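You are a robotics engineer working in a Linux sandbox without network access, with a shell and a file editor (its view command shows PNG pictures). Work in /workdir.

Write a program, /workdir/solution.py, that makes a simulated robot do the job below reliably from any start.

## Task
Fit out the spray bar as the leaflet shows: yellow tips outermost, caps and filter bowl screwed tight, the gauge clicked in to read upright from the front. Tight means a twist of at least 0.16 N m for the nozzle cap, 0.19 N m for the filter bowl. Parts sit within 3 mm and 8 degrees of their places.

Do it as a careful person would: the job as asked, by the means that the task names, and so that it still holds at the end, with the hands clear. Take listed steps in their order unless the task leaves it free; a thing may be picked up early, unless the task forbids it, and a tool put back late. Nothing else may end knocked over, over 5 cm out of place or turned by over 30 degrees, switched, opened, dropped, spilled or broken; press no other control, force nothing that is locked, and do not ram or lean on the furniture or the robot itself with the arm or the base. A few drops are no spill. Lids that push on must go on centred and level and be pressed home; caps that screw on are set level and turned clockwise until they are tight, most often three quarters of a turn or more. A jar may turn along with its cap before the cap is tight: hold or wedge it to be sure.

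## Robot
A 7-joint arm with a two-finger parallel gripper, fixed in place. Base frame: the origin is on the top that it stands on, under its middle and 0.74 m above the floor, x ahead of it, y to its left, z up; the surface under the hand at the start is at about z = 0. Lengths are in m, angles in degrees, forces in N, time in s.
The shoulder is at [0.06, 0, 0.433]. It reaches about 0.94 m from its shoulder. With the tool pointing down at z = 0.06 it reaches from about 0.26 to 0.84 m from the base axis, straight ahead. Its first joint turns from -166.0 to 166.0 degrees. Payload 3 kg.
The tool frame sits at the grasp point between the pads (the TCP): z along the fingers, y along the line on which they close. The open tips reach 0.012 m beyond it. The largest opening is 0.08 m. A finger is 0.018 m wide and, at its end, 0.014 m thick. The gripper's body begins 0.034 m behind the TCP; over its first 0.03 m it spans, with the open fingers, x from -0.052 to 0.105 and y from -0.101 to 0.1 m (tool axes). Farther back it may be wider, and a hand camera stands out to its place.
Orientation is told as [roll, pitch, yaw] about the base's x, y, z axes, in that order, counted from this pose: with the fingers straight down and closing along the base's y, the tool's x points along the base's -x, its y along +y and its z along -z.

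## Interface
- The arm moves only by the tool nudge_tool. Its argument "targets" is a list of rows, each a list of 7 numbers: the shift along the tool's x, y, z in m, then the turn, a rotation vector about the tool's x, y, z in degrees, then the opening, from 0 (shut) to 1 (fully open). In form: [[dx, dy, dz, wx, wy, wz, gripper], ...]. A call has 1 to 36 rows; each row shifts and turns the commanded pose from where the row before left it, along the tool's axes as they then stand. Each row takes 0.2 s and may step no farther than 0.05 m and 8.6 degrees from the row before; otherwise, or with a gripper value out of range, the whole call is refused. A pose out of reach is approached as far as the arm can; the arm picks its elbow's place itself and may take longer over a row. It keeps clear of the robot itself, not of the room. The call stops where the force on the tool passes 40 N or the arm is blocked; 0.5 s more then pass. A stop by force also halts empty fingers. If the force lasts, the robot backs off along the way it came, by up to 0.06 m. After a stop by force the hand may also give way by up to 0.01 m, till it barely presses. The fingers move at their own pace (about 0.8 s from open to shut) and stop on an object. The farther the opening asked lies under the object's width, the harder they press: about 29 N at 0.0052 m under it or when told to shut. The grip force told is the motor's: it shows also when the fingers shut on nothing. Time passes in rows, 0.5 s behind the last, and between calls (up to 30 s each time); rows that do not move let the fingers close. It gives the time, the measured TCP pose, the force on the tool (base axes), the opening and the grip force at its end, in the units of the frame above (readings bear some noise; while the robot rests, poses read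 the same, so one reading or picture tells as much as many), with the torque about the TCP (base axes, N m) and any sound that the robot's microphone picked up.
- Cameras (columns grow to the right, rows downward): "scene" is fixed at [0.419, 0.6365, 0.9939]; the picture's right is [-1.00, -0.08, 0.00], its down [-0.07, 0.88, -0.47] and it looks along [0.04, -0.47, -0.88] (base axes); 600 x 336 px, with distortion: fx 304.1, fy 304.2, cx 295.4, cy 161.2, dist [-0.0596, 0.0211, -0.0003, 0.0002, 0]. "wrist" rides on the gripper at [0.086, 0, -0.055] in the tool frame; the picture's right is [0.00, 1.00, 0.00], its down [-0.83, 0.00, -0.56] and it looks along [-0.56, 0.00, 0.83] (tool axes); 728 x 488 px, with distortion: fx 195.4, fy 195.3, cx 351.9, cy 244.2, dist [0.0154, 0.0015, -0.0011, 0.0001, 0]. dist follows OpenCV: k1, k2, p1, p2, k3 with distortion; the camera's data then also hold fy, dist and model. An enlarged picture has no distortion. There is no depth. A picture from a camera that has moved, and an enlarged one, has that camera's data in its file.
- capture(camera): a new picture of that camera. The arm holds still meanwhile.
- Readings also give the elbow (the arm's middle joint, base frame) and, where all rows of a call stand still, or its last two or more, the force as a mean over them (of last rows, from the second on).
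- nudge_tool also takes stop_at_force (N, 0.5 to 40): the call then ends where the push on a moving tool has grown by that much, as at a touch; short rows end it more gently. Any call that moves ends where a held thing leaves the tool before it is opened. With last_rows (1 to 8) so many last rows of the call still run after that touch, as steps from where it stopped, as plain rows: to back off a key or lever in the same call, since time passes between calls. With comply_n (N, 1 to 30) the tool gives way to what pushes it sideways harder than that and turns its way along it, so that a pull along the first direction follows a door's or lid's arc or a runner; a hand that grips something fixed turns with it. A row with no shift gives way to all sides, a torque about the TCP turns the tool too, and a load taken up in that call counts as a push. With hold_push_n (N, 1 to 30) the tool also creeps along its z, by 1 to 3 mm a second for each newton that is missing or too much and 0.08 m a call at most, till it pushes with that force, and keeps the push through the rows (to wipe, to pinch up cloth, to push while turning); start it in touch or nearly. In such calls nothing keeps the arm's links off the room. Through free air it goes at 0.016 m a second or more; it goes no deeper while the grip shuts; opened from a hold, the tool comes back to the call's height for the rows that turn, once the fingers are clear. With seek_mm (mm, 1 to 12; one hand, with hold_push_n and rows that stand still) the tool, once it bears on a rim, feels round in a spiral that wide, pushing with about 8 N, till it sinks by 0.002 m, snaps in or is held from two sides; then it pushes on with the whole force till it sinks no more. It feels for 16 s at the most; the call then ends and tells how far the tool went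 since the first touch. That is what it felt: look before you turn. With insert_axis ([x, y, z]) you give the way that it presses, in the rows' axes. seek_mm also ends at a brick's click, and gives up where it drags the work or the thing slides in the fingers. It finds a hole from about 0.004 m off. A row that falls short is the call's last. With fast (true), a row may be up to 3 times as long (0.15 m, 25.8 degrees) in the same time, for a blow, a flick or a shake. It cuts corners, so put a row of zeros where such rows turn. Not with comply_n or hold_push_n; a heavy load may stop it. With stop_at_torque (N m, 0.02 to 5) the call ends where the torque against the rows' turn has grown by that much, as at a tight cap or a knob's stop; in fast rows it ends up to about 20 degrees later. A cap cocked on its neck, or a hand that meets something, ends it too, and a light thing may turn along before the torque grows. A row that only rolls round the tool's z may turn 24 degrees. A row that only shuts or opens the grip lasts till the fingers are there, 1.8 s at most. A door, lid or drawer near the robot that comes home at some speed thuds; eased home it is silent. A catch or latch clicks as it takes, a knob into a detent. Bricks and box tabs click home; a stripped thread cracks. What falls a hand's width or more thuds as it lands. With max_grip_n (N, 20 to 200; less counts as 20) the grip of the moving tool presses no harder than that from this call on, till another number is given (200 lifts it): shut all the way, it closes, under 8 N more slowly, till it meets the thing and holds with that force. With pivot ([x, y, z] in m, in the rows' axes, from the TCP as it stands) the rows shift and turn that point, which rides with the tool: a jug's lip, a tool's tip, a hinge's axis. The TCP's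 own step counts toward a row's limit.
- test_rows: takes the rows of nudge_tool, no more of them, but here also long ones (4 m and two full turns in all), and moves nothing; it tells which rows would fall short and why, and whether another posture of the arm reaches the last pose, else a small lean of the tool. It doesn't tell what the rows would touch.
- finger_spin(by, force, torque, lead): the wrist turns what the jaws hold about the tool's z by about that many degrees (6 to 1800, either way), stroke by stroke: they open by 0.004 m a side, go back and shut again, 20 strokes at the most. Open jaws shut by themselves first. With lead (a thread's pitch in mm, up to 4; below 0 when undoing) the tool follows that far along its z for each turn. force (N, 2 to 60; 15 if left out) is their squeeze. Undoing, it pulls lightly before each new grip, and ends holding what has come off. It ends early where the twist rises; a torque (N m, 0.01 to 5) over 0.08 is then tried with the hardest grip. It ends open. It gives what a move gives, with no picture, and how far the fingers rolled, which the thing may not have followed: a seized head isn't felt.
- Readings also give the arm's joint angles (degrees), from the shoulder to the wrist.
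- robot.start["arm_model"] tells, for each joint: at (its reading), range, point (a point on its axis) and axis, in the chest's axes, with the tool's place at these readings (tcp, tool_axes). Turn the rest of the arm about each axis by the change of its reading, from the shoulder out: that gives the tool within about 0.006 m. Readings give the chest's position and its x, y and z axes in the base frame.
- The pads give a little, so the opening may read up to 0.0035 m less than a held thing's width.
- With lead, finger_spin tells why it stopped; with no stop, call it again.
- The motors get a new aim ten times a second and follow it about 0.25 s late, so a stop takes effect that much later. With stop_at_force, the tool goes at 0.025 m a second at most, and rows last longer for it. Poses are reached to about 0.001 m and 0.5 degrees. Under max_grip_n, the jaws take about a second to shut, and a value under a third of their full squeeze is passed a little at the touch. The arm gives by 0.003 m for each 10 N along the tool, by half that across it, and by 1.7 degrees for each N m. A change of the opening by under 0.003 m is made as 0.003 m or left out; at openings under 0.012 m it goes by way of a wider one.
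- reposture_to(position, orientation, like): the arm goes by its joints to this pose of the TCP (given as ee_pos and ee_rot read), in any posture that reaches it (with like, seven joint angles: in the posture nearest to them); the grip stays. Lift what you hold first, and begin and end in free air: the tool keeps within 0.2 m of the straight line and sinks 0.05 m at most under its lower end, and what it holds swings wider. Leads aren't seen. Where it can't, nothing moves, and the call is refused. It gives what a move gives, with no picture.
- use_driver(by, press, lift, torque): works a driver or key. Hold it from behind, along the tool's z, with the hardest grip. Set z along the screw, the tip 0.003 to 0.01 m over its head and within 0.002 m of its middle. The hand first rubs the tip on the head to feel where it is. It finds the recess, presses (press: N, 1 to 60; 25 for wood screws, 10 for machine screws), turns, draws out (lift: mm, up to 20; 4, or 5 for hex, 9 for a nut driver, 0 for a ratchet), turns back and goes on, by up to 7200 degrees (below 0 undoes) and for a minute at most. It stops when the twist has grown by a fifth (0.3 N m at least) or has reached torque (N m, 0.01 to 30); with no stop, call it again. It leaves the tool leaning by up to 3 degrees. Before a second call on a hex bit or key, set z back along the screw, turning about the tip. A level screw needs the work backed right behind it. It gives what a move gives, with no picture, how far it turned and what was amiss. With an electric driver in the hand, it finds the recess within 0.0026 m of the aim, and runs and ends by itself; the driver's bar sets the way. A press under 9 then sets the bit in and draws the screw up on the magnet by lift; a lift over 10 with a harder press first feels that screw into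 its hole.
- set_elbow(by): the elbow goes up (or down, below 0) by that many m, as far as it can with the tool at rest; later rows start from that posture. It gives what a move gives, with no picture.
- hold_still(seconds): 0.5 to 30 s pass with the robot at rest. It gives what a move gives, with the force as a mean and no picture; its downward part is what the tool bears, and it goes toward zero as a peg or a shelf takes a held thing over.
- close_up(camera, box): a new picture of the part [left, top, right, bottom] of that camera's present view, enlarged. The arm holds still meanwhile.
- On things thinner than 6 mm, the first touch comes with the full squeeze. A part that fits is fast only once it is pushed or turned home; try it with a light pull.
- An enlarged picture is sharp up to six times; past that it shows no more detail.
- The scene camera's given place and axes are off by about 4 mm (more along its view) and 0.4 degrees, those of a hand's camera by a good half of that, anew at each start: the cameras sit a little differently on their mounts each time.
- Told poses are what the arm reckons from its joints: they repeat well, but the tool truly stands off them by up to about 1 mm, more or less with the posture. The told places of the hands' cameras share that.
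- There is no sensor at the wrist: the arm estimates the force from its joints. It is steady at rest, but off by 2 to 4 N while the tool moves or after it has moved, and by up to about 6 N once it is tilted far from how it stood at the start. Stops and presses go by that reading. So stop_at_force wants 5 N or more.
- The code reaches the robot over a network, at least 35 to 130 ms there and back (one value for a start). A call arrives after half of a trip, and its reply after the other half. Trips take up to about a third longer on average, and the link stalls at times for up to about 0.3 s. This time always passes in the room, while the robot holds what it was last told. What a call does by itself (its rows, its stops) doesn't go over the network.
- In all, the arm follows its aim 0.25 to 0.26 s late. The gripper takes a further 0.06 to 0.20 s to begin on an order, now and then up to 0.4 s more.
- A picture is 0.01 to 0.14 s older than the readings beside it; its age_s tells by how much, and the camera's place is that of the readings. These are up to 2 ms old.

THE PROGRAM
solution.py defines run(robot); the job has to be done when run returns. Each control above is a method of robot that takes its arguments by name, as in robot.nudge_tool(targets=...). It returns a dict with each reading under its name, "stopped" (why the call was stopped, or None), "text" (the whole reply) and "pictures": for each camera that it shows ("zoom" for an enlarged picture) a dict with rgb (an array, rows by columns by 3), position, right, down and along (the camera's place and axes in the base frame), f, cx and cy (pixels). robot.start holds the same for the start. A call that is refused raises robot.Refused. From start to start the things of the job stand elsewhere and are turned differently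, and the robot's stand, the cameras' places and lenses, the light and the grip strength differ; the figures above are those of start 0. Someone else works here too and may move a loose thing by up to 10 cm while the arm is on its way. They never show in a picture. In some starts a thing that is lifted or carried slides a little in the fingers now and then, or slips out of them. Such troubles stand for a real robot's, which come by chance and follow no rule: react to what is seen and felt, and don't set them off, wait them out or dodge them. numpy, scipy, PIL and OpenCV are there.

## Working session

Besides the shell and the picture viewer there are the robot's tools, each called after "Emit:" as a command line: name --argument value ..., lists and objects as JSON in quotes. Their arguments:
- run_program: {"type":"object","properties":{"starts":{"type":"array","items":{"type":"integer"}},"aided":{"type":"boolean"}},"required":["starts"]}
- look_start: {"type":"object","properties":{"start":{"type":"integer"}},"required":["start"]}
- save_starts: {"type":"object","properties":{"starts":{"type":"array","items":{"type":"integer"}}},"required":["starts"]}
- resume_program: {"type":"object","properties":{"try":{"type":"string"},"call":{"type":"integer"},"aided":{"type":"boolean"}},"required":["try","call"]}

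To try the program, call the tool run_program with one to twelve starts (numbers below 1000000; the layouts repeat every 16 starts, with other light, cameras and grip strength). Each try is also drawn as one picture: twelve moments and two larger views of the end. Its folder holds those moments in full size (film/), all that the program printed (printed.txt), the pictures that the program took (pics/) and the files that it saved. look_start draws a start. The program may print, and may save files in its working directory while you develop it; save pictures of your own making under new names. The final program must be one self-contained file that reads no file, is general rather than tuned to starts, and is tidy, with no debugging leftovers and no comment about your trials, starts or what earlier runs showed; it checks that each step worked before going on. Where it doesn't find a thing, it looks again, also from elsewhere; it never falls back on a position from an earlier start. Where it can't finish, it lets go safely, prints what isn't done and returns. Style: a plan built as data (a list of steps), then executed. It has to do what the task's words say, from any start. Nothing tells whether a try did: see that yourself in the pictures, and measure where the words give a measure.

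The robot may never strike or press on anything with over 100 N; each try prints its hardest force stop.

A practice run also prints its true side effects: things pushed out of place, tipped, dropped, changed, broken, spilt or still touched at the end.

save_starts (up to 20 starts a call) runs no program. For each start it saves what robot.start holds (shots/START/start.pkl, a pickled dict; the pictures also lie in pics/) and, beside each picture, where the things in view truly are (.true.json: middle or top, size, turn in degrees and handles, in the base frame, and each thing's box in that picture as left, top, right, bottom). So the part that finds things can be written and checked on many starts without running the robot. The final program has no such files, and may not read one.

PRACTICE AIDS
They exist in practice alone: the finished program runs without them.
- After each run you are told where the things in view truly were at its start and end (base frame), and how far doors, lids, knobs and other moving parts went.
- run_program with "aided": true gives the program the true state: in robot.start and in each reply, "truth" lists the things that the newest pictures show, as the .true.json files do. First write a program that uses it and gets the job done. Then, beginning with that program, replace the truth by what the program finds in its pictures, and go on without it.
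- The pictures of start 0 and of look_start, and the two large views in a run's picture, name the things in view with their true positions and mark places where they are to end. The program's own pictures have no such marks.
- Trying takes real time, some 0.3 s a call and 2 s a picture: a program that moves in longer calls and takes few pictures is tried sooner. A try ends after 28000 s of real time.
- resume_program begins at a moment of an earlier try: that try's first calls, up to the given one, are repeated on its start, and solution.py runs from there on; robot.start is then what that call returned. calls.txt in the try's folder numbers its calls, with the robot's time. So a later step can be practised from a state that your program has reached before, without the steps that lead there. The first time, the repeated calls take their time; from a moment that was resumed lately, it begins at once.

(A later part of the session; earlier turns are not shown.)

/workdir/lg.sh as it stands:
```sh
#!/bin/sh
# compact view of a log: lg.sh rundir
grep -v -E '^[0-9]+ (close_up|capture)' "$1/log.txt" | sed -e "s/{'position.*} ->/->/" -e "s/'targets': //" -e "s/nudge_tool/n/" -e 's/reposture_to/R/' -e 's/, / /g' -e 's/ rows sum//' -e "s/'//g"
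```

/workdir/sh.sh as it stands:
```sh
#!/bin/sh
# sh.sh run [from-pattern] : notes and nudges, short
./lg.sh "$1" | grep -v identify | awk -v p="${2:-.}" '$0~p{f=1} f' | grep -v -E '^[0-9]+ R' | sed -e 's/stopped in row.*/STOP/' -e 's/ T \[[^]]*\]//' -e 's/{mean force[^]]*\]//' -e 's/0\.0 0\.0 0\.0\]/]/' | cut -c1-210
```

```bash
cd /workdir && ./sh.sh runs/034_start14 "fit .filter bowl" | grep '#' | cut -c1-200 | head -75
```

```text
  # > fit (filter bowl neck)
  # > search (filter bowl)
  # choose (filter bowl neck) -> (filter bowlP[423.6 205.9 23.4]ax[0.982 0.184 -0.034] Way(at [463.1 213.3 25.4] h191 l4 hov[0.0 0.0 59.0] c0.88 q[26.0 31.0 2.0 139.0 1.0 14.0 -164.0])) 
  # > take (filter bowlP[423.6 205.9 23.4]ax[0.982 0.184 -0.034] Way(at [463.1 213.3 25.4] h191 l4 hov[0.0 0.0 59.0] c0.88 q[26.0 31.0 2.0 139.0 1.0 14.0 -164.0]))
  # notice 0 0 0 0 0 0 1 1
  # locate SpaleP[423.6 205.9 23.4]ax[0.982 0.184 -0.034]->(P[422.8 206.6 24.2]ax[0.981 0.193 -0.028] 0.911) TRUE none
  # locate SpaleP[422.8 206.6 24.2]ax[0.981 0.193 -0.028]->(P[424.0 206.4 24.6]ax[0.981 0.191 -0.043] 0.824) TRUE none
  # measure_load like 0.84 d[-0.6 -0.2 0.5] P[-39.4 -0.0 4.9]ax[1.0 0.0 -0.029] lean -88.3 tilt 92.4 TRUE none
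  # way_to_socket (neck) -> None 
  # > set_down ()
  # > lower (Way(at [432.2 235.5 27.2] h30 l2 hov[0.0 0.0 72.0] c0.01 q[32.0 28.0 -0.0 146.0 -0.0 5.0 2.0]) [0.44 0.24 0.0])
  # measure_load like 0.71 d[-0.1 0.1 -0.2] P[-39.4 0.0 4.9]ax[1.0 -0.0 -0.029] lean -88.3 tilt 90.0 TRUE none
  # notice 0 0 0 0 0 0 1 1
  # > search (filter bowl)
  # choose (filter bowl neck) -> (filter bowlP[466.2 254.7 24.3]ax[-0.865 -0.499 -0.052] Way(at [430.1 233.9 25.1] h30 l32 hov[0.0 0.0 59.0] c1.99 q[-33.0 50.0 48.0 141.0 -149.0 33.0 112.0])) 
  # > take (filter bowlP[466.2 254.7 24.3]ax[-0.865 -0.499 -0.052] Way(at [430.1 233.9 25.1] h30 l32 hov[0.0 0.0 59.0] c1.99 q[-33.0 50.0 48.0 141.0 -149.0 33.0 112.0]))
  # notice 0 0 0 0 0 0 1 1
  # locate SpaleP[466.2 254.7 24.3]ax[-0.865 -0.499 -0.052]->(P[466.5 251.2 25.5]ax[-0.868 -0.492 -0.06] 0.993) TRUE none
  # locate SpaleP[466.5 251.2 25.5]ax[-0.868 -0.492 -0.06]->(P[467.3 252.8 24.5]ax[-0.856 -0.515 -0.05] 0.474) TRUE none
  # !! TROUBLE in take the filter bowl is no longer where it was
  # > recover ()
  # > look_at ([0.43 0.23 0.084] 0.22)
  # notice 0 0 0 0 0 0 1 1
  # > search (filter bowl)
  # choose (filter bowl neck) -> (filter bowlP[468.1 252.1 24.6]ax[-0.867 -0.494 -0.061] Way(at [431.8 231.4 25.1] h30 l32 hov[0.0 0.0 59.0] c1.99 q[-33.0 50.0 48.0 141.0 -149.0 33.0 112.0])) 
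  # > take (filter bowlP[468.1 252.1 24.6]ax[-0.867 -0.494 -0.061] Way(at [431.8 231.4 25.1] h30 l32 hov[0.0 0.0 59.0] c1.99 q[-33.0 50.0 48.0 141.0 -149.0 33.0 112.0]))
  # notice 0 0 0 0 0 0 1 1
  # locate SpaleP[468.1 252.1 24.6]ax[-0.867 -0.494 -0.061]->(P[466.4 251.0 25.1]ax[-0.869 -0.492 -0.059] 0.993) TRUE none
  # locate SpaleP[466.4 251.0 25.1]ax[-0.869 -0.492 -0.059]->(P[467.8 252.3 24.5]ax[-0.864 -0.502 -0.044] 0.487) TRUE none
  # !! TROUBLE in take the filter bowl is no longer where it was
  # > recover ()
  # > look_at ([0.43 0.23 0.084] 0.22)
  # notice 0 0 0 0 0 0 1 1
  # > search (filter bowl)
  # choose (filter bowl neck) -> (filter bowlP[468.3 251.9 24.7]ax[-0.867 -0.494 -0.061] Way(at [433.4 232.0 25.6] h30 l4 hov[0.0 0.0 59.0] c0.01 q[32.0 31.0 -0.0 146.0 -0.0 -1.0 2.0])) 
  # > take (filter bowlP[468.3 251.9 24.7]ax[-0.867 -0.494 -0.061] Way(at [433.4 232.0 25.6] h30 l4 hov[0.0 0.0 59.0] c0.01 q[32.0 31.0 -0.0 146.0 -0.0 -1.0 2.0]))
  # notice 0 0 0 0 0 0 1 1
  # locate SpaleP[468.3 251.9 24.7]ax[-0.867 -0.494 -0.061]->(P[467.4 252.3 24.6]ax[-0.868 -0.495 -0.036] 0.987) TRUE none
  # locate SpaleP[467.4 252.3 24.6]ax[-0.868 -0.495 -0.036]->(P[466.4 251.8 24.8]ax[-0.867 -0.496 -0.047] 0.828) TRUE none
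  # measure_load like 0.76 d[-0.3 -0.3 -0.3] P[-38.9 -0.0 4.5]ax[1.0 -0.0 -0.023] lean -88.7 tilt 92.7 TRUE none
  # way_to_socket (neck) -> None 
  # > set_down ()
  # > lower (Way(at [432.6 235.7 27.0] h30 l1 hov[0.0 0.0 72.0] c0.01 q[32.0 28.0 -0.0 145.0 -0.0 6.0 2.0]) [0.44 0.24 0.0])
  # measure_load like 0.75 d[-0.1 -0.2 -0.1] P[-38.9 -0.0 4.5]ax[1.0 0.0 -0.023] lean -88.7 tilt 90.0 TRUE none
  # notice 0 0 0 0 0 0 1 1
  # > search (filter bowl)
  # choose (filter bowl neck) -> (filter bowlP[466.8 255.2 24.3]ax[-0.865 -0.499 -0.052] Way(at [432.0 235.2 25.6] h30 l4 hov[0.0 0.0 59.0] c0.01 q[33.0 31.0 -0.0 146.0 -0.0 -1.0 3.0])) 
  # > take (filter bowlP[466.8 255.2 24.3]ax[-0.865 -0.499 -0.052] Way(at [432.0 235.2 25.6] h30 l4 hov[0.0 0.0 59.0] c0.01 q[33.0 31.0 -0.0 146.0 -0.0 -1.0 3.0]))
  # notice 0 0 0 0 0 0 1 1
  # locate SpaleP[466.8 255.2 24.3]ax[-0.865 -0.499 -0.052]->(P[467.9 252.8 24.6]ax[-0.869 -0.494 -0.035] 0.987) TRUE none
  # locate SpaleP[467.9 252.8 24.6]ax[-0.869 -0.494 -0.035]->(P[467.0 252.2 24.9]ax[-0.869 -0.492 -0.052] 0.793) TRUE none
  # measure_load like 0.76 d[-0.3 0.2 -0.2] P[-39.7 0.0 4.0]ax[1.0 0.0 -0.014] lean -89.2 tilt 93.0 TRUE none
  # way_to_socket (neck) -> None 
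  # > set_down ()
  # > lower (Way(at [432.0 235.4 26.9] h30 l1 hov[0.0 0.0 72.0] c0.01 q[32.0 28.0 -0.0 145.0 -0.0 6.0 2.0]) [0.44 0.24 0.0])
  # measure_load like 0.72 d[-0.2 0.2 0.0] P[-39.7 -0.0 4.0]ax[1.0 -0.0 -0.014] lean -89.2 tilt 90.1 TRUE none
  # notice 0 0 0 0 0 0 1 1
  # > search (filter bowl)
  # choose (filter bowl neck) -> (filter bowlP[466.8 255.8 24.3]ax[-0.865 -0.499 -0.052] Way(at [432.0 235.7 25.6] h30 l4 hov[0.0 0.0 59.0] c0.01 q[33.0 31.0 -0.0 146.0 -0.0 -0.0 3.0])) 
  # > take (filter bowlP[466.8 255.8 24.3]ax[-0.865 -0.499 -0.052] Way(at [432.0 235.7 25.6] h30 l4 hov[0.0 0.0 59.0] c0.01 q[33.0 31.0 -0.0 146.0 -0.0 -0.0 3.0]))
  # notice 0 0 0 0 0 0 1 1
  # locate SpaleP[466.8 255.8 24.3]ax[-0.865 -0.499 -0.052]->(P[464.7 259.3 24.5]ax[-0.863 -0.503 -0.035] 0.994) TRUE none
  # locate SpaleP[464.7 259.3 24.5]ax[-0.863 -0.503 -0.035]->(P[463.8 259.1 24.4]ax[-0.863 -0.503 -0.044] 0.806) TRUE none
  # measure_load like 0.75 d[-0.1 -0.0 0.0] P[-39.2 -0.0 4.8]ax[1.0 -0.0 -0.026] lean -88.5 tilt 92.5 TRUE none
  # way_to_socket (neck) -> None 
  # > set_down ()
  # > lower (Way(at [412.4 235.6 27.2] h30 l1 hov[0.0 0.0 72.0] c0.01 q[34.0 26.0 -0.0 149.0 -0.0 4.0 4.0]) [0.42 0.24 0.0])
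  # measure_load like 0.74 d[-0.1 -0.2 -0.0] P[-39.2 -0.0 4.8]ax[1.0 0.0 -0.026] lean -88.5 tilt 89.9 TRUE none
  # notice 0 0 0 0 0 0 1 1
  # > search (filter bowl)
  # choose (filter bowl neck) -> (filter bowlP[446.8 255.8 24.3]ax[-0.865 -0.499 -0.052] Way(at [410.6 234.9 25.1] h30 l32 hov[0.0 0.0 59.0] c1.97 q[-36.0 52.0 50.0 144.0 -149.0 37.0 111.0])) 
  # > take (filter bowlP[446.8 255.8 24.3]ax[-0.865 -0.499 -0.052] Way(at [410.6 234.9 25.1] h30 l32 hov[0.0 0.0 59.0] c1.97 q[-36.0 52.0 50.0 144.0 -149.0 37.0 111.0]))
  # notice 0 0 0 0 0 0 1 1
  # locate SpaleP[446.8 255.8 24.3]ax[-0.865 -0.499 -0.052]->(P[448.9 251.1 25.3]ax[-0.867 -0.494 -0.062] 0.993) TRUE none
  # locate SpaleP[448.9 251.1 25.3]ax[-0.867 -0.494 -0.062]->(P[449.0 253.5 24.7]ax[-0.842 -0.537 -0.05] 0.5) TRUE none
```

```bash
cd /workdir && grep -h REFUSED runs/03[0-5]*/log.txt | sed 's/.*} //' | sed 's/[0-9.]\+/N/g' | sort | uniq -c | sort -rn | cut -c1-260; grep -l "refused a move" runs/03*/log.txt; for r in $(grep -l "refused a move" runs/035*/log.txt); do grep -n -B9 -m1 "refused a move" $r | cut -c1-330; done
```

```text
     36 it found no way there; nothing moved
runs/035_start0/log.txt
701-REFUSED reposture_to {'position': [0.335, 0.086, 0.145], 'orientation': [0.159, -24.17, 6.947], 'like': [118.764, 42.087, -63.711, 166.308, 142.401, 27.281, -83.701]} it found no way there; nothing moved
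702-564 reposture_to {'position': [0.338, 0.089, 0.118], 'orientation': [0.083, -24.641, 7.162], 'like': [114.382, 48.193, -56.555, 163.654, 147.65, 31.24, -84.05]} -> 781.9 [0.3372, 0.0891, 0.1181] [0.1, -24.6, 7.0] F [0.7, 2.6, -0.2] T [-0.23, 0.04, -0.25] gap 0.0577 0.1    [114.4, 48.1, -56.4, 163.6, 147.8, 31.1, -83.9]
703-REFUSED reposture_to {'position': [0.335, 0.086, 0.145], 'orientation': [0.159, -24.17, 6.947], 'like': [118.764, 42.087, -63.711, 166.308, 142.401, 27.281, -83.701]} it found no way there; nothing moved
704-565 reposture_to {'position': [0.337, 0.088, 0.132], 'orientation': [0.155, -24.516, 6.999], 'like': [116.582, 45.093, -60.055, 164.954, 145.1, 29.19, -83.8]} -> 783.0 [0.3361, 0.0882, 0.1319] [0.1, -24.7, 6.9] F [-1.1, 5.4, -0.6] T [-0.48, -0.08, -0.32] gap 0.0577 0.0    [117.2, 45.8, -59.9, 165.1, 145.3, 29.6, -83.1]
705-REFUSED reposture_to {'position': [0.335, 0.086, 0.145], 'orientation': [0.159, -24.17, 6.947], 'like': [118.764, 42.087, -63.711, 166.308, 142.401, 27.281, -83.701]} it found no way there; nothing moved
706-566 reposture_to {'position': [0.336, 0.087, 0.138], 'orientation': [0.125, -24.442, 7.001], 'like': [117.982, 43.943, -61.805, 165.704, 143.85, 28.44, -83.4]} -> 784.0 [0.3355, 0.0872, 0.1382] [0.1, -24.7, 7.0] F [-2.0, 4.3, -1.9] T [-0.34, -0.25, -0.37] gap 0.0577 0.1    [118.4, 44.5, -61.7, 165.8, 144.2, 28.8, -83.1]
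707-REFUSED reposture_to {'position': [0.335, 0.086, 0.145], 'orientation': [0.159, -24.17, 6.947], 'like': [118.764, 42.087, -63.711, 166.308, 142.401, 27.281, -83.701]} it found no way there; nothing moved
708-567 reposture_to {'position': [0.335, 0.087, 0.141], 'orientation': [0.134, -24.423, 6.997], 'like': [118.582, 43.293, -62.705, 166.054, 143.3, 28.04, -83.4]} -> 785.0 [0.3346, 0.0859, 0.141] [0.1, -24.7, 6.9] F [-2.4, 3.0, 0.6] T [-0.15, -0.04, -0.32] gap 0.0577 0.1    [119.1, 43.9, -62.6, 166.2, 143.8, 28.4, -83.1]
709-REFUSED reposture_to {'position': [0.335, 0.086, 0.145], 'orientation': [0.159, -24.17, 6.947], 'like': [118.764, 42.087, -63.711, 166.308, 142.401, 27.281, -83.701]} it found no way there; nothing moved
710:  # !! TROUBLE in look_at the arm refused a move (it found no way there; nothing moved)
```

```bash
cd /workdir && ./sh.sh runs/034_start8 "fit .blue tip port 3" | head -24 | cut -c1-200; echo; ./sh.sh runs/034_start4 "fit .strainer port 4" | grep -v '^[0-9]* hold' | head -36 | cut -c1-200
```

```text
  # > fit (blue tip port 3)
  # > search (blue tip)
  # choose (blue tip port 3) -> (blue tipP[167.7 -50.5 -0.8] Way(at [169.4 -50.5 19.5] h180 l30 hov[40.0 -0.0 73.0] c3.77 q[-53.0 22.0 24.0 170.0 -53.0 29.0 -154.0])) 5.5s
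  # > take (blue tipP[167.7 -50.5 -0.8] Way(at [169.4 -50.5 19.5] h180 l30 hov[40.0 -0.0 73.0] c3.77 q[-53.0 22.0 24.0 170.0 -53.0 29.0 -154.0]))
496 n {1 [0.0 0.0 0.0 ] g 32.0} -> 717.0 [0.5082 0.1465 0.1287] [0.0 20.2 20.1] F [-0.6 1.9 0.4] gap 0.0316 0.0   } 
  # notice 0 0 1 1 3 1 1 1
  # locate SblueP[167.7 -50.5 -0.8]->(P[166.2 -51.5 -1.3] 1) TRUE tip d[1.8 0.5 1.3] tilt 0 yaw -155.0
503 n {1 [-1.1 1.0 1.2 ] g 32.0} -> 726.0 [0.2074 -0.0511 0.0923] [-0.2 -30.0 -179.8] F [-1.1 0.9 -0.2] gap 0.0316 0.0    
504 n {8 [0.0 -0.0 79.5 ] g 32.0 stop_at_force: 10} -> 729.6 [0.1708 -0.052 0.0281] [-0.2 -30.0 -179.8] F [-1.9 0.4 -0.9] gap 0.0316 0.1   {out of reach approached as far as the arm can: "row 8 (row 8
505 n {3 [2.0 -0.5 9.3 -0.1 0.0 0.2] g 32.0 stop_at_force: 10} -> 730.6 [0.1707 -0.0518 0.0273] [-0.2 -30.0 -179.8] F [-1.1 0.6 -1.0] gap 0.0316 0.2   {out of reach approached as far as the arm can: "
506 n {4 [-0.0 -0.1 -75.0 ] g 32.0} -> 732.1 [0.2083 -0.0511 0.0928] [-0.2 -30.0 -179.9] F [-1.4 1.7 -0.4] gap 0.0316 0.1    
  # !! TROUBLE in take the arm fell short of the blue tip
  # > recover ()
507 hold_still {seconds: 2.0} -> 734.7 [0.2085 -0.051 0.0925] [-0.2 -30.0 -179.8] F [-1.2 1.6 -0.1] gap 0.0316 0.0   } 
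  # > look_at ([0.208 -0.051 0.092] 0.22)
509 n {1 [0.0 0.0 0.0 ] g 80.0} -> 740.5 [0.4005 -0.1175 0.2203] [0.0 15.1 -19.0] F [-0.5 1.0 0.2] gap 0.08 0.0   } 
  # notice 0 0 1 1 3 1 1 1
  # > search (blue tip)
  # choose (blue tip port 3) -> (blue tipP[166.2 -51.5 0.0] Way(ASKEW at [168.9 -51.7 22.0] h355 l-55 hov[0.0 0.0 72.0] c-10.27 q[-5.0 27.0 -8.0 162.0 -5.0 45.0 -3.0])) 30.4s
  # > take (blue tipP[166.2 -51.5 0.0] Way(ASKEW at [168.9 -51.7 22.0] h355 l-55 hov[0.0 0.0 72.0] c-10.27 q[-5.0 27.0 -8.0 162.0 -5.0 45.0 -3.0]))
512 n {1 [0.0 0.0 0.0 ] g 38.0} -> 773.0 [0.4005 -0.1175 0.2202] [0.0 15.1 -19.0] F [-0.7 1.0 0.1] gap 0.0384 0.0   } 
  # notice 0 0 1 1 3 1 1 1
  # locate SblueP[166.2 -51.5 0.0]->(P[168.7 -50.7 1.0] 1) TRUE tip d[-0.7 -0.3 -1.0] tilt 0 yaw -155.0
518 n {1 [-1.4 1.1 -2.0 ] g 38.0} -> 778.4 [0.1712 -0.0511 0.0936] [0.1 55.3 -5.4] F [-1.8 1.1 0.3] gap 0.0384 0.1    

  # > fit (strainer port 4)
  # > search (strainer)
  # choose (strainer port 4) -> (strainerP[186.3 52.1 0.0] Way(ASKEW at [187.4 53.3 35.2] h339 l-28 hov[40.0 -4.0 72.0] c-8.44 q[52.0 17.0 -29.0 170.0 46.0 30.0 -1.0])) 41.5s
  # > take (strainerP[186.3 52.1 0.0] Way(ASKEW at [187.4 53.3 35.2] h339 l-28 hov[40.0 -4.0 72.0] c-8.44 q[52.0 17.0 -29.0 170.0 46.0 30.0 -1.0]))
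312 n {1 [0.0 0.0 0.0 ] g 38.0} -> 460.7 [0.3 0.0418 0.1287] [-0.1 9.9 90.1] F [0.3 0.8 1.6] gap 0.0377 0.0   } 
  # notice 1 3 1 2 3 1 1 1
  # locate SredP[186.3 52.1 0.0]->(P[186.7 52.3 -0.6] 1) TRUE strainer d[0.3 -0.3 1.1] tilt 0 yaw 114.0
320 n {1 [-0.2 0.4 -0.2 ] g 38.0} -> 472.7 [0.2282 0.0505 0.1071] [-9.7 28.0 -25.2] F [-0.8 0.1 1.6] gap 0.0377 0.1    
321 n {9 [0.0 0.0 82.5 ] g 38.0 stop_at_force: 10} -> 476.6 [0.1883 0.0535 0.0348] [-9.7 28.0 -25.1] F [-0.4 -1.3 0.8] gap 0.0377 0.1    
322 n {1 [0.0 0.0 0.0 ] g 38.0 stop_at_force: 10} -> 477.4 [0.1874 0.0539 0.035] [-9.7 28.0 -25.2] F [-1.5 -0.8 1.5] gap 0.0377 0.0   } 
  # locate SredP[186.7 52.4 0.0]->(P[187.0 52.2 -0.5] 0.688) TRUE strainer d[-0.0 -0.2 1.0] tilt 0 yaw 114.0
325 n {1 [0.0 0.0 0.0 ] g 0.0} -> 479.6 [0.1876 0.0539 0.0352] [-9.7 27.7 -25.2] F [0.2 -1.4 2.5] gap 0.0203 30.1   } 
326 n {5 [-0.0 -0.0 -82.5 ] g 0.0} -> 481.2 [0.2271 0.0496 0.1074] [-9.8 27.7 -25.1] F [-1.7 1.1 0.9] gap 0.0203 29.8    
  # measure_load like 0.69 d[-0.5 1.3 83.1] P[-16.6 3.5 30.7]ax[0.469 -0.149 -0.87] lean -28.3 tilt 0.3 TRUE none
  # way_to_socket (port 4) -> None 
  # > set_down ()
  # > lower (Way(at [461.0 -258.6 35.0] h319 l-28 hov[34.0 -15.0 72.0] c0.07 q[-28.0 41.0 -3.0 108.0 -1.0 60.0 12.0]) [0.46 -0.26 0.0])
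  # measure_load like 0.69 d[364.8 61.6 265.1] P[-16.6 3.5 30.7]ax[0.469 -0.149 -0.87] lean -28.3 tilt 0.5 TRUE none
330 n {8 [0.0 -0.0 75.6 ] g 0.0 stop_at_force: 10} -> 491.5 [0.4814 -0.2679 0.0812] [-9.7 27.6 -44.9] F [0.3 -0.5 -1.1] gap 0.0 23.6 STOP
331 n {1 [0.0 0.0 0.0 ] g 38.0} -> 492.7 [0.4812 -0.2678 0.081] [-9.7 27.6 -44.9] F [0.2 -0.8 0.1] gap 0.038 0.1   } 
332 n {2 [-0.1 0.0 -29.6 ] g 38.0} -> 493.7 [0.4945 -0.2734 0.1071] [-9.7 27.6 -44.9] F [1.2 -0.9 0.0] gap 0.038 0.1    
  # notice 1 3 1 2 3 1 1 1
  # > search (strainer)
  # choose (strainer port 4) -> (strainerP[481.3 -289.7 4.3]ax[-0.013 -0.988 0.155] Way(at [480.8 -328.5 16.1] h269 l-32 hov[0.0 0.0 68.0] c0.42 q[-67.0 47.0 23.0 109.0 6.0 50.0 39.0])) 4.6s
  # > take (strainerP[481.3 -289.7 4.3]ax[-0.013 -0.988 0.155] Way(at [480.8 -328.5 16.1] h269 l-32 hov[0.0 0.0 68.0] c0.42 q[-67.0 47.0 23.0 109.0 6.0 50.0 39.0]))
337 n {1 [0.0 0.0 0.0 ] g 32.0} -> 502.0 [0.4944 -0.2734 0.1069] [-9.7 27.6 -44.9] F [1.3 -0.8 0.0] gap 0.032 0.0   } 
  # notice 1 3 1 2 3 1 1 1
  # locate SredP[481.3 -289.7 4.3]ax[-0.013 -0.988 0.155]->(P[481.3 -288.9 2.9]ax[-0.013 -0.986 0.168] 0.994) TRUE strainer d[-0.0 0.1 3.5] tilt 80 yaw 144.0
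344 n {1 [0.7 -0.0 0.5 -0.0 -0.0 0.0] g 32.0} -> 508.0 [0.4807 -0.3278 0.0849] [0.3 31.9 -90.6] F [0.3 -0.2 -0.3] gap 0.032 0.0    
345 n {7 [-34.1 0.0 54.6 ] g 32.0 stop_at_force: 10} -> 511.2 [0.4809 -0.328 0.0198] [0.3 32.0 -90.6] F [0.9 -0.2 -1.2] gap 0.032 0.0    
346 n {1 [-2.1 0.0 3.4 ] g 32.0 stop_at_force: 10} -> 511.9 [0.4806 -0.3279 0.0161] [0.3 32.0 -90.6] F [-0.1 0.2 -0.9] gap 0.032 0.1    
  # locate SredP[481.3 -288.9 2.9]ax[-0.013 -0.986 0.168]->(P[481.6 -289.2 4.3]ax[-0.013 -0.983 0.181] 0.993) TRUE strainer d[-0.3 0.3 1.8] tilt 80 yaw 144.0
349 n {1 [0.0 0.0 0.0 ] g 0.0} -> 514.3 [0.4806 -0.3279 0.0159] [0.3 32.0 -90.6] F [0.3 -0.3 -0.4] gap 0.0198 30.0   } 
350 n {1 [2.1 0.0 -3.4 ] g 0.0 stop_at_force: 18} -> 515.1 [0.4804 -0.3276 0.0198] [0.3 32.0 -90.6] F [0.3 0.9 -0.6] gap 0.0198 29.7    
351 n {1 [0.0 0.0 0.0 ] g 0.0} -> 515.9 [0.4804 -0.3276 0.0197] [0.3 32.0 -90.6] F [0.3 1.0 -0.6] gap 0.0198 30.6   } 
352 n {4 [34.1 0.0 -54.6 ] g 0.0} -> 517.2 [0.4803 -0.3273 0.0842] [-0.2 32.1 -90.9] F [0.3 -1.5 -1.7] gap 0.0198 30.4    
```

```bash
cd /workdir && for r in runs/01[2-9]* runs/02* runs/03[0-4]*; do [ -f $r/log.txt ] && awk -v r=$r '/> fit /{step=$0; sub(/.*fit /,"",step)} /# > (take|put|lower|press_home|screw|look_at)/{ph=$3} /left the tool/{s=$0; sub(/.*-> [0-9.]+ /,"",s); print r, step, ph, $2, substr(s,1,26)} /TROUBLE.*(slipped|turned in|not seen in|no longer|missed)/{t=$0; sub(/.*TROUBLE in /,"",t); print r, step, ph, "   ", substr(t,1,60)}' $r/log.txt; done | sed 's/runs\///' | cut -c1-150; ls -d runs/03[0-4]* | wc -l
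```

```text
012_start0 (yellow tip port 1) take     take the yellow tip is no longer where it was
012_start0 (yellow tip port 1) put     put the yellow tip has turned in the fingers
012_start0 (yellow tip port 1) put     put the yellow tip has turned in the fingers
012_start0 (yellow tip port 1) put     put the yellow tip has turned in the fingers
016_start0 (gauge coupler) put     put the gauge has turned in the fingers
016_start0 (gauge coupler) put     put the gauge has turned in the fingers
016_start0 (gauge coupler) put     measure_load the gauge was not seen in the fingers
016_start0 (gauge coupler) put     measure_load the gauge was not seen in the fingers
016_start0 (gauge coupler) put     measure_load the gauge was not seen in the fingers
016_start0 (gauge coupler) put     measure_load the gauge was not seen in the fingers
020_start0 (filter bowl neck) take     take the filter bowl is no longer where it was
020_start0 (filter bowl neck) take nudge_tool [0.303, 0.3235, 0.1157] [0
020_start0 (filter bowl neck) take !!   # !! TROUBLE in take the
020_start0 (filter bowl neck) take >   # > recover (the arm was
020_start0 (filter bowl neck) put     put the filter bowl slipped out of the fingers
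020_start0 (filter bowl neck) take     take the filter bowl is no longer where it was
020_start0 (filter bowl neck) take     take the filter bowl is no longer where it was
021_start0 (filter bowl neck) take     take the filter bowl is no longer where it was
021_start2 (filter bowl neck) take     take the filter bowl is no longer where it was
021_start2 (filter bowl neck) take     measure_load the filter bowl was not seen in the fingers
023_start0 (gauge coupler) take     take the gauge is no longer where it was
023_start0 (gauge coupler) take     take the gauge is no longer where it was
023_start0 (gauge coupler) take     take the gauge is no longer where it was
023_start0 (gauge coupler) take     take the gauge is no longer where it was
023_start0 (gauge coupler) take     take the gauge is no longer where it was
023_start1 (yellow tip port 1) take     take the yellow tip is no longer where it was
023_start4 (strainer port 3) take     take the strainer is no longer where it was
023_start5 (blue tip port 2) take     take the blue tip is no longer where it was
023_start5 (yellow tip port 4) take     take the yellow tip is no longer where it was
023_start5 (yellow tip port 4) take     take the yellow tip is no longer where it was
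023_start5 (yellow tip port 4) take     take the yellow tip is no longer where it was
023_start5 (yellow tip port 4) take     take the yellow tip is no longer where it was
023_start5 (yellow tip port 4) take     take the yellow tip is no longer where it was
023_start5 (yellow tip port 4) take     take the yellow tip is no longer where it was
023_start5 (yellow tip port 4) take     take the yellow tip is no longer where it was
023_start5 (yellow tip port 4) take     take the yellow tip is no longer where it was
023_start5 (yellow tip port 4) take     take the yellow tip is no longer where it was
023_start5 (yellow tip port 4) take     take the yellow tip is no longer where it was
023_start5 (yellow tip port 4) take     take the yellow tip is no longer where it was
023_start5 (yellow tip port 4) take     take the yellow tip is no longer where it was
023_start5 (yellow tip port 4) take     take the yellow tip is no longer where it was
023_start5 (yellow tip port 4) take     take the yellow tip is no longer where it was
023_start5 (yellow tip port 4) take     take the yellow tip is no longer where it was
023_start5 (yellow tip port 4) take     take the yellow tip is no longer where it was
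027_start1 (strainer port 4) lower reposture_to [0.7277, -0.4403, 0.2192] 
027_start1 (strainer port 4) lower !!   # !! TROUBLE in lower th
028_start1 (blue tip port 2) put reposture_to [0.2525, -0.3523, 0.1362] 
028_start1 (blue tip port 2) put !!   # !! TROUBLE in put the 
030_start2 (yellow tip port 4) take     take the fingers missed the yellow tip
030_start2 (yellow tip port 4) take     take the fingers missed the yellow tip
030_start2 (yellow tip port 4) take     take the fingers missed the yellow tip
030_start2 (yellow tip port 4) take     take the fingers missed the yellow tip
030_start2 (yellow tip port 4) take     take the fingers missed the yellow tip
030_start2 (yellow tip port 4) take     take the fingers missed the yellow tip
030_start2 (yellow tip port 4) take     take the fingers missed the yellow tip
030_start2 (yellow tip port 4) take     take the fingers missed the yellow tip
030_start2 (yellow tip port 4) take     take the fingers missed the yellow tip
030_start2 (yellow tip port 4) take     take the fingers missed the yellow tip
030_start2 (yellow tip port 4) take     take the fingers missed the yellow tip
030_start2 (yellow tip port 4) take     take the fingers missed the yellow tip
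030_start2 (yellow tip port 4) take     take the fingers missed the yellow tip
030_start2 (yellow tip port 4) take     take the fingers missed the yellow tip
030_start2 (yellow tip port 4) take     take the fingers missed the yellow tip
030_start2 (yellow tip port 4) take     take the fingers missed the yellow tip
030_start3 (filter bowl neck) take     take the filter bowl is no longer where it was
030_start3 (filter bowl neck) take     take the filter bowl is no longer where it was
030_start4 (cap port 1) take     take the cap is no longer where it was
030_start7 (cap port 1) take     take the cap is no longer where it was
030_start7 (yellow tip port 4) take     take the fingers missed the yellow tip
030_start7 (yellow tip port 4) take     take the fingers missed the yellow tip
033_start2  take nudge_tool [0.2351, 0.0538, 0.0831] [
033_start2  take     measure_load the yellow tip slipped out of the fingers
034_start10 (seal port 4) put nudge_tool [0.3191, -0.2996, 0.0969] 
034_start10 (filter bowl neck) take     take the filter bowl is no longer where it was
034_start10 (filter bowl neck) take nudge_tool [0.4703, -0.1464, 0.0828] 
034_start10 (filter bowl neck) take     measure_load the filter bowl slipped out of the fingers
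034_start14 (filter bowl neck) take     take the filter bowl is no longer where it was
034_start14 (filter bowl neck) take     take the filter bowl is no longer where it was
034_start15 (seal port 4) put nudge_tool [0.301, 0.1693, 0.093] [-0
034_start2 (yellow tip port 4) take nudge_tool [0.227, 0.1181, 0.1149] [-
034_start2 (yellow tip port 4) take     measure_load the gauge slipped out of the fingers
034_start4 (strainer port 4) lower nudge_tool [0.4814, -0.2679, 0.0812] 
034_start4 (cap port 2) put     put the cap has turned in the fingers
034_start8 (seal port 4) put     put the seal has turned in the fingers
19
```

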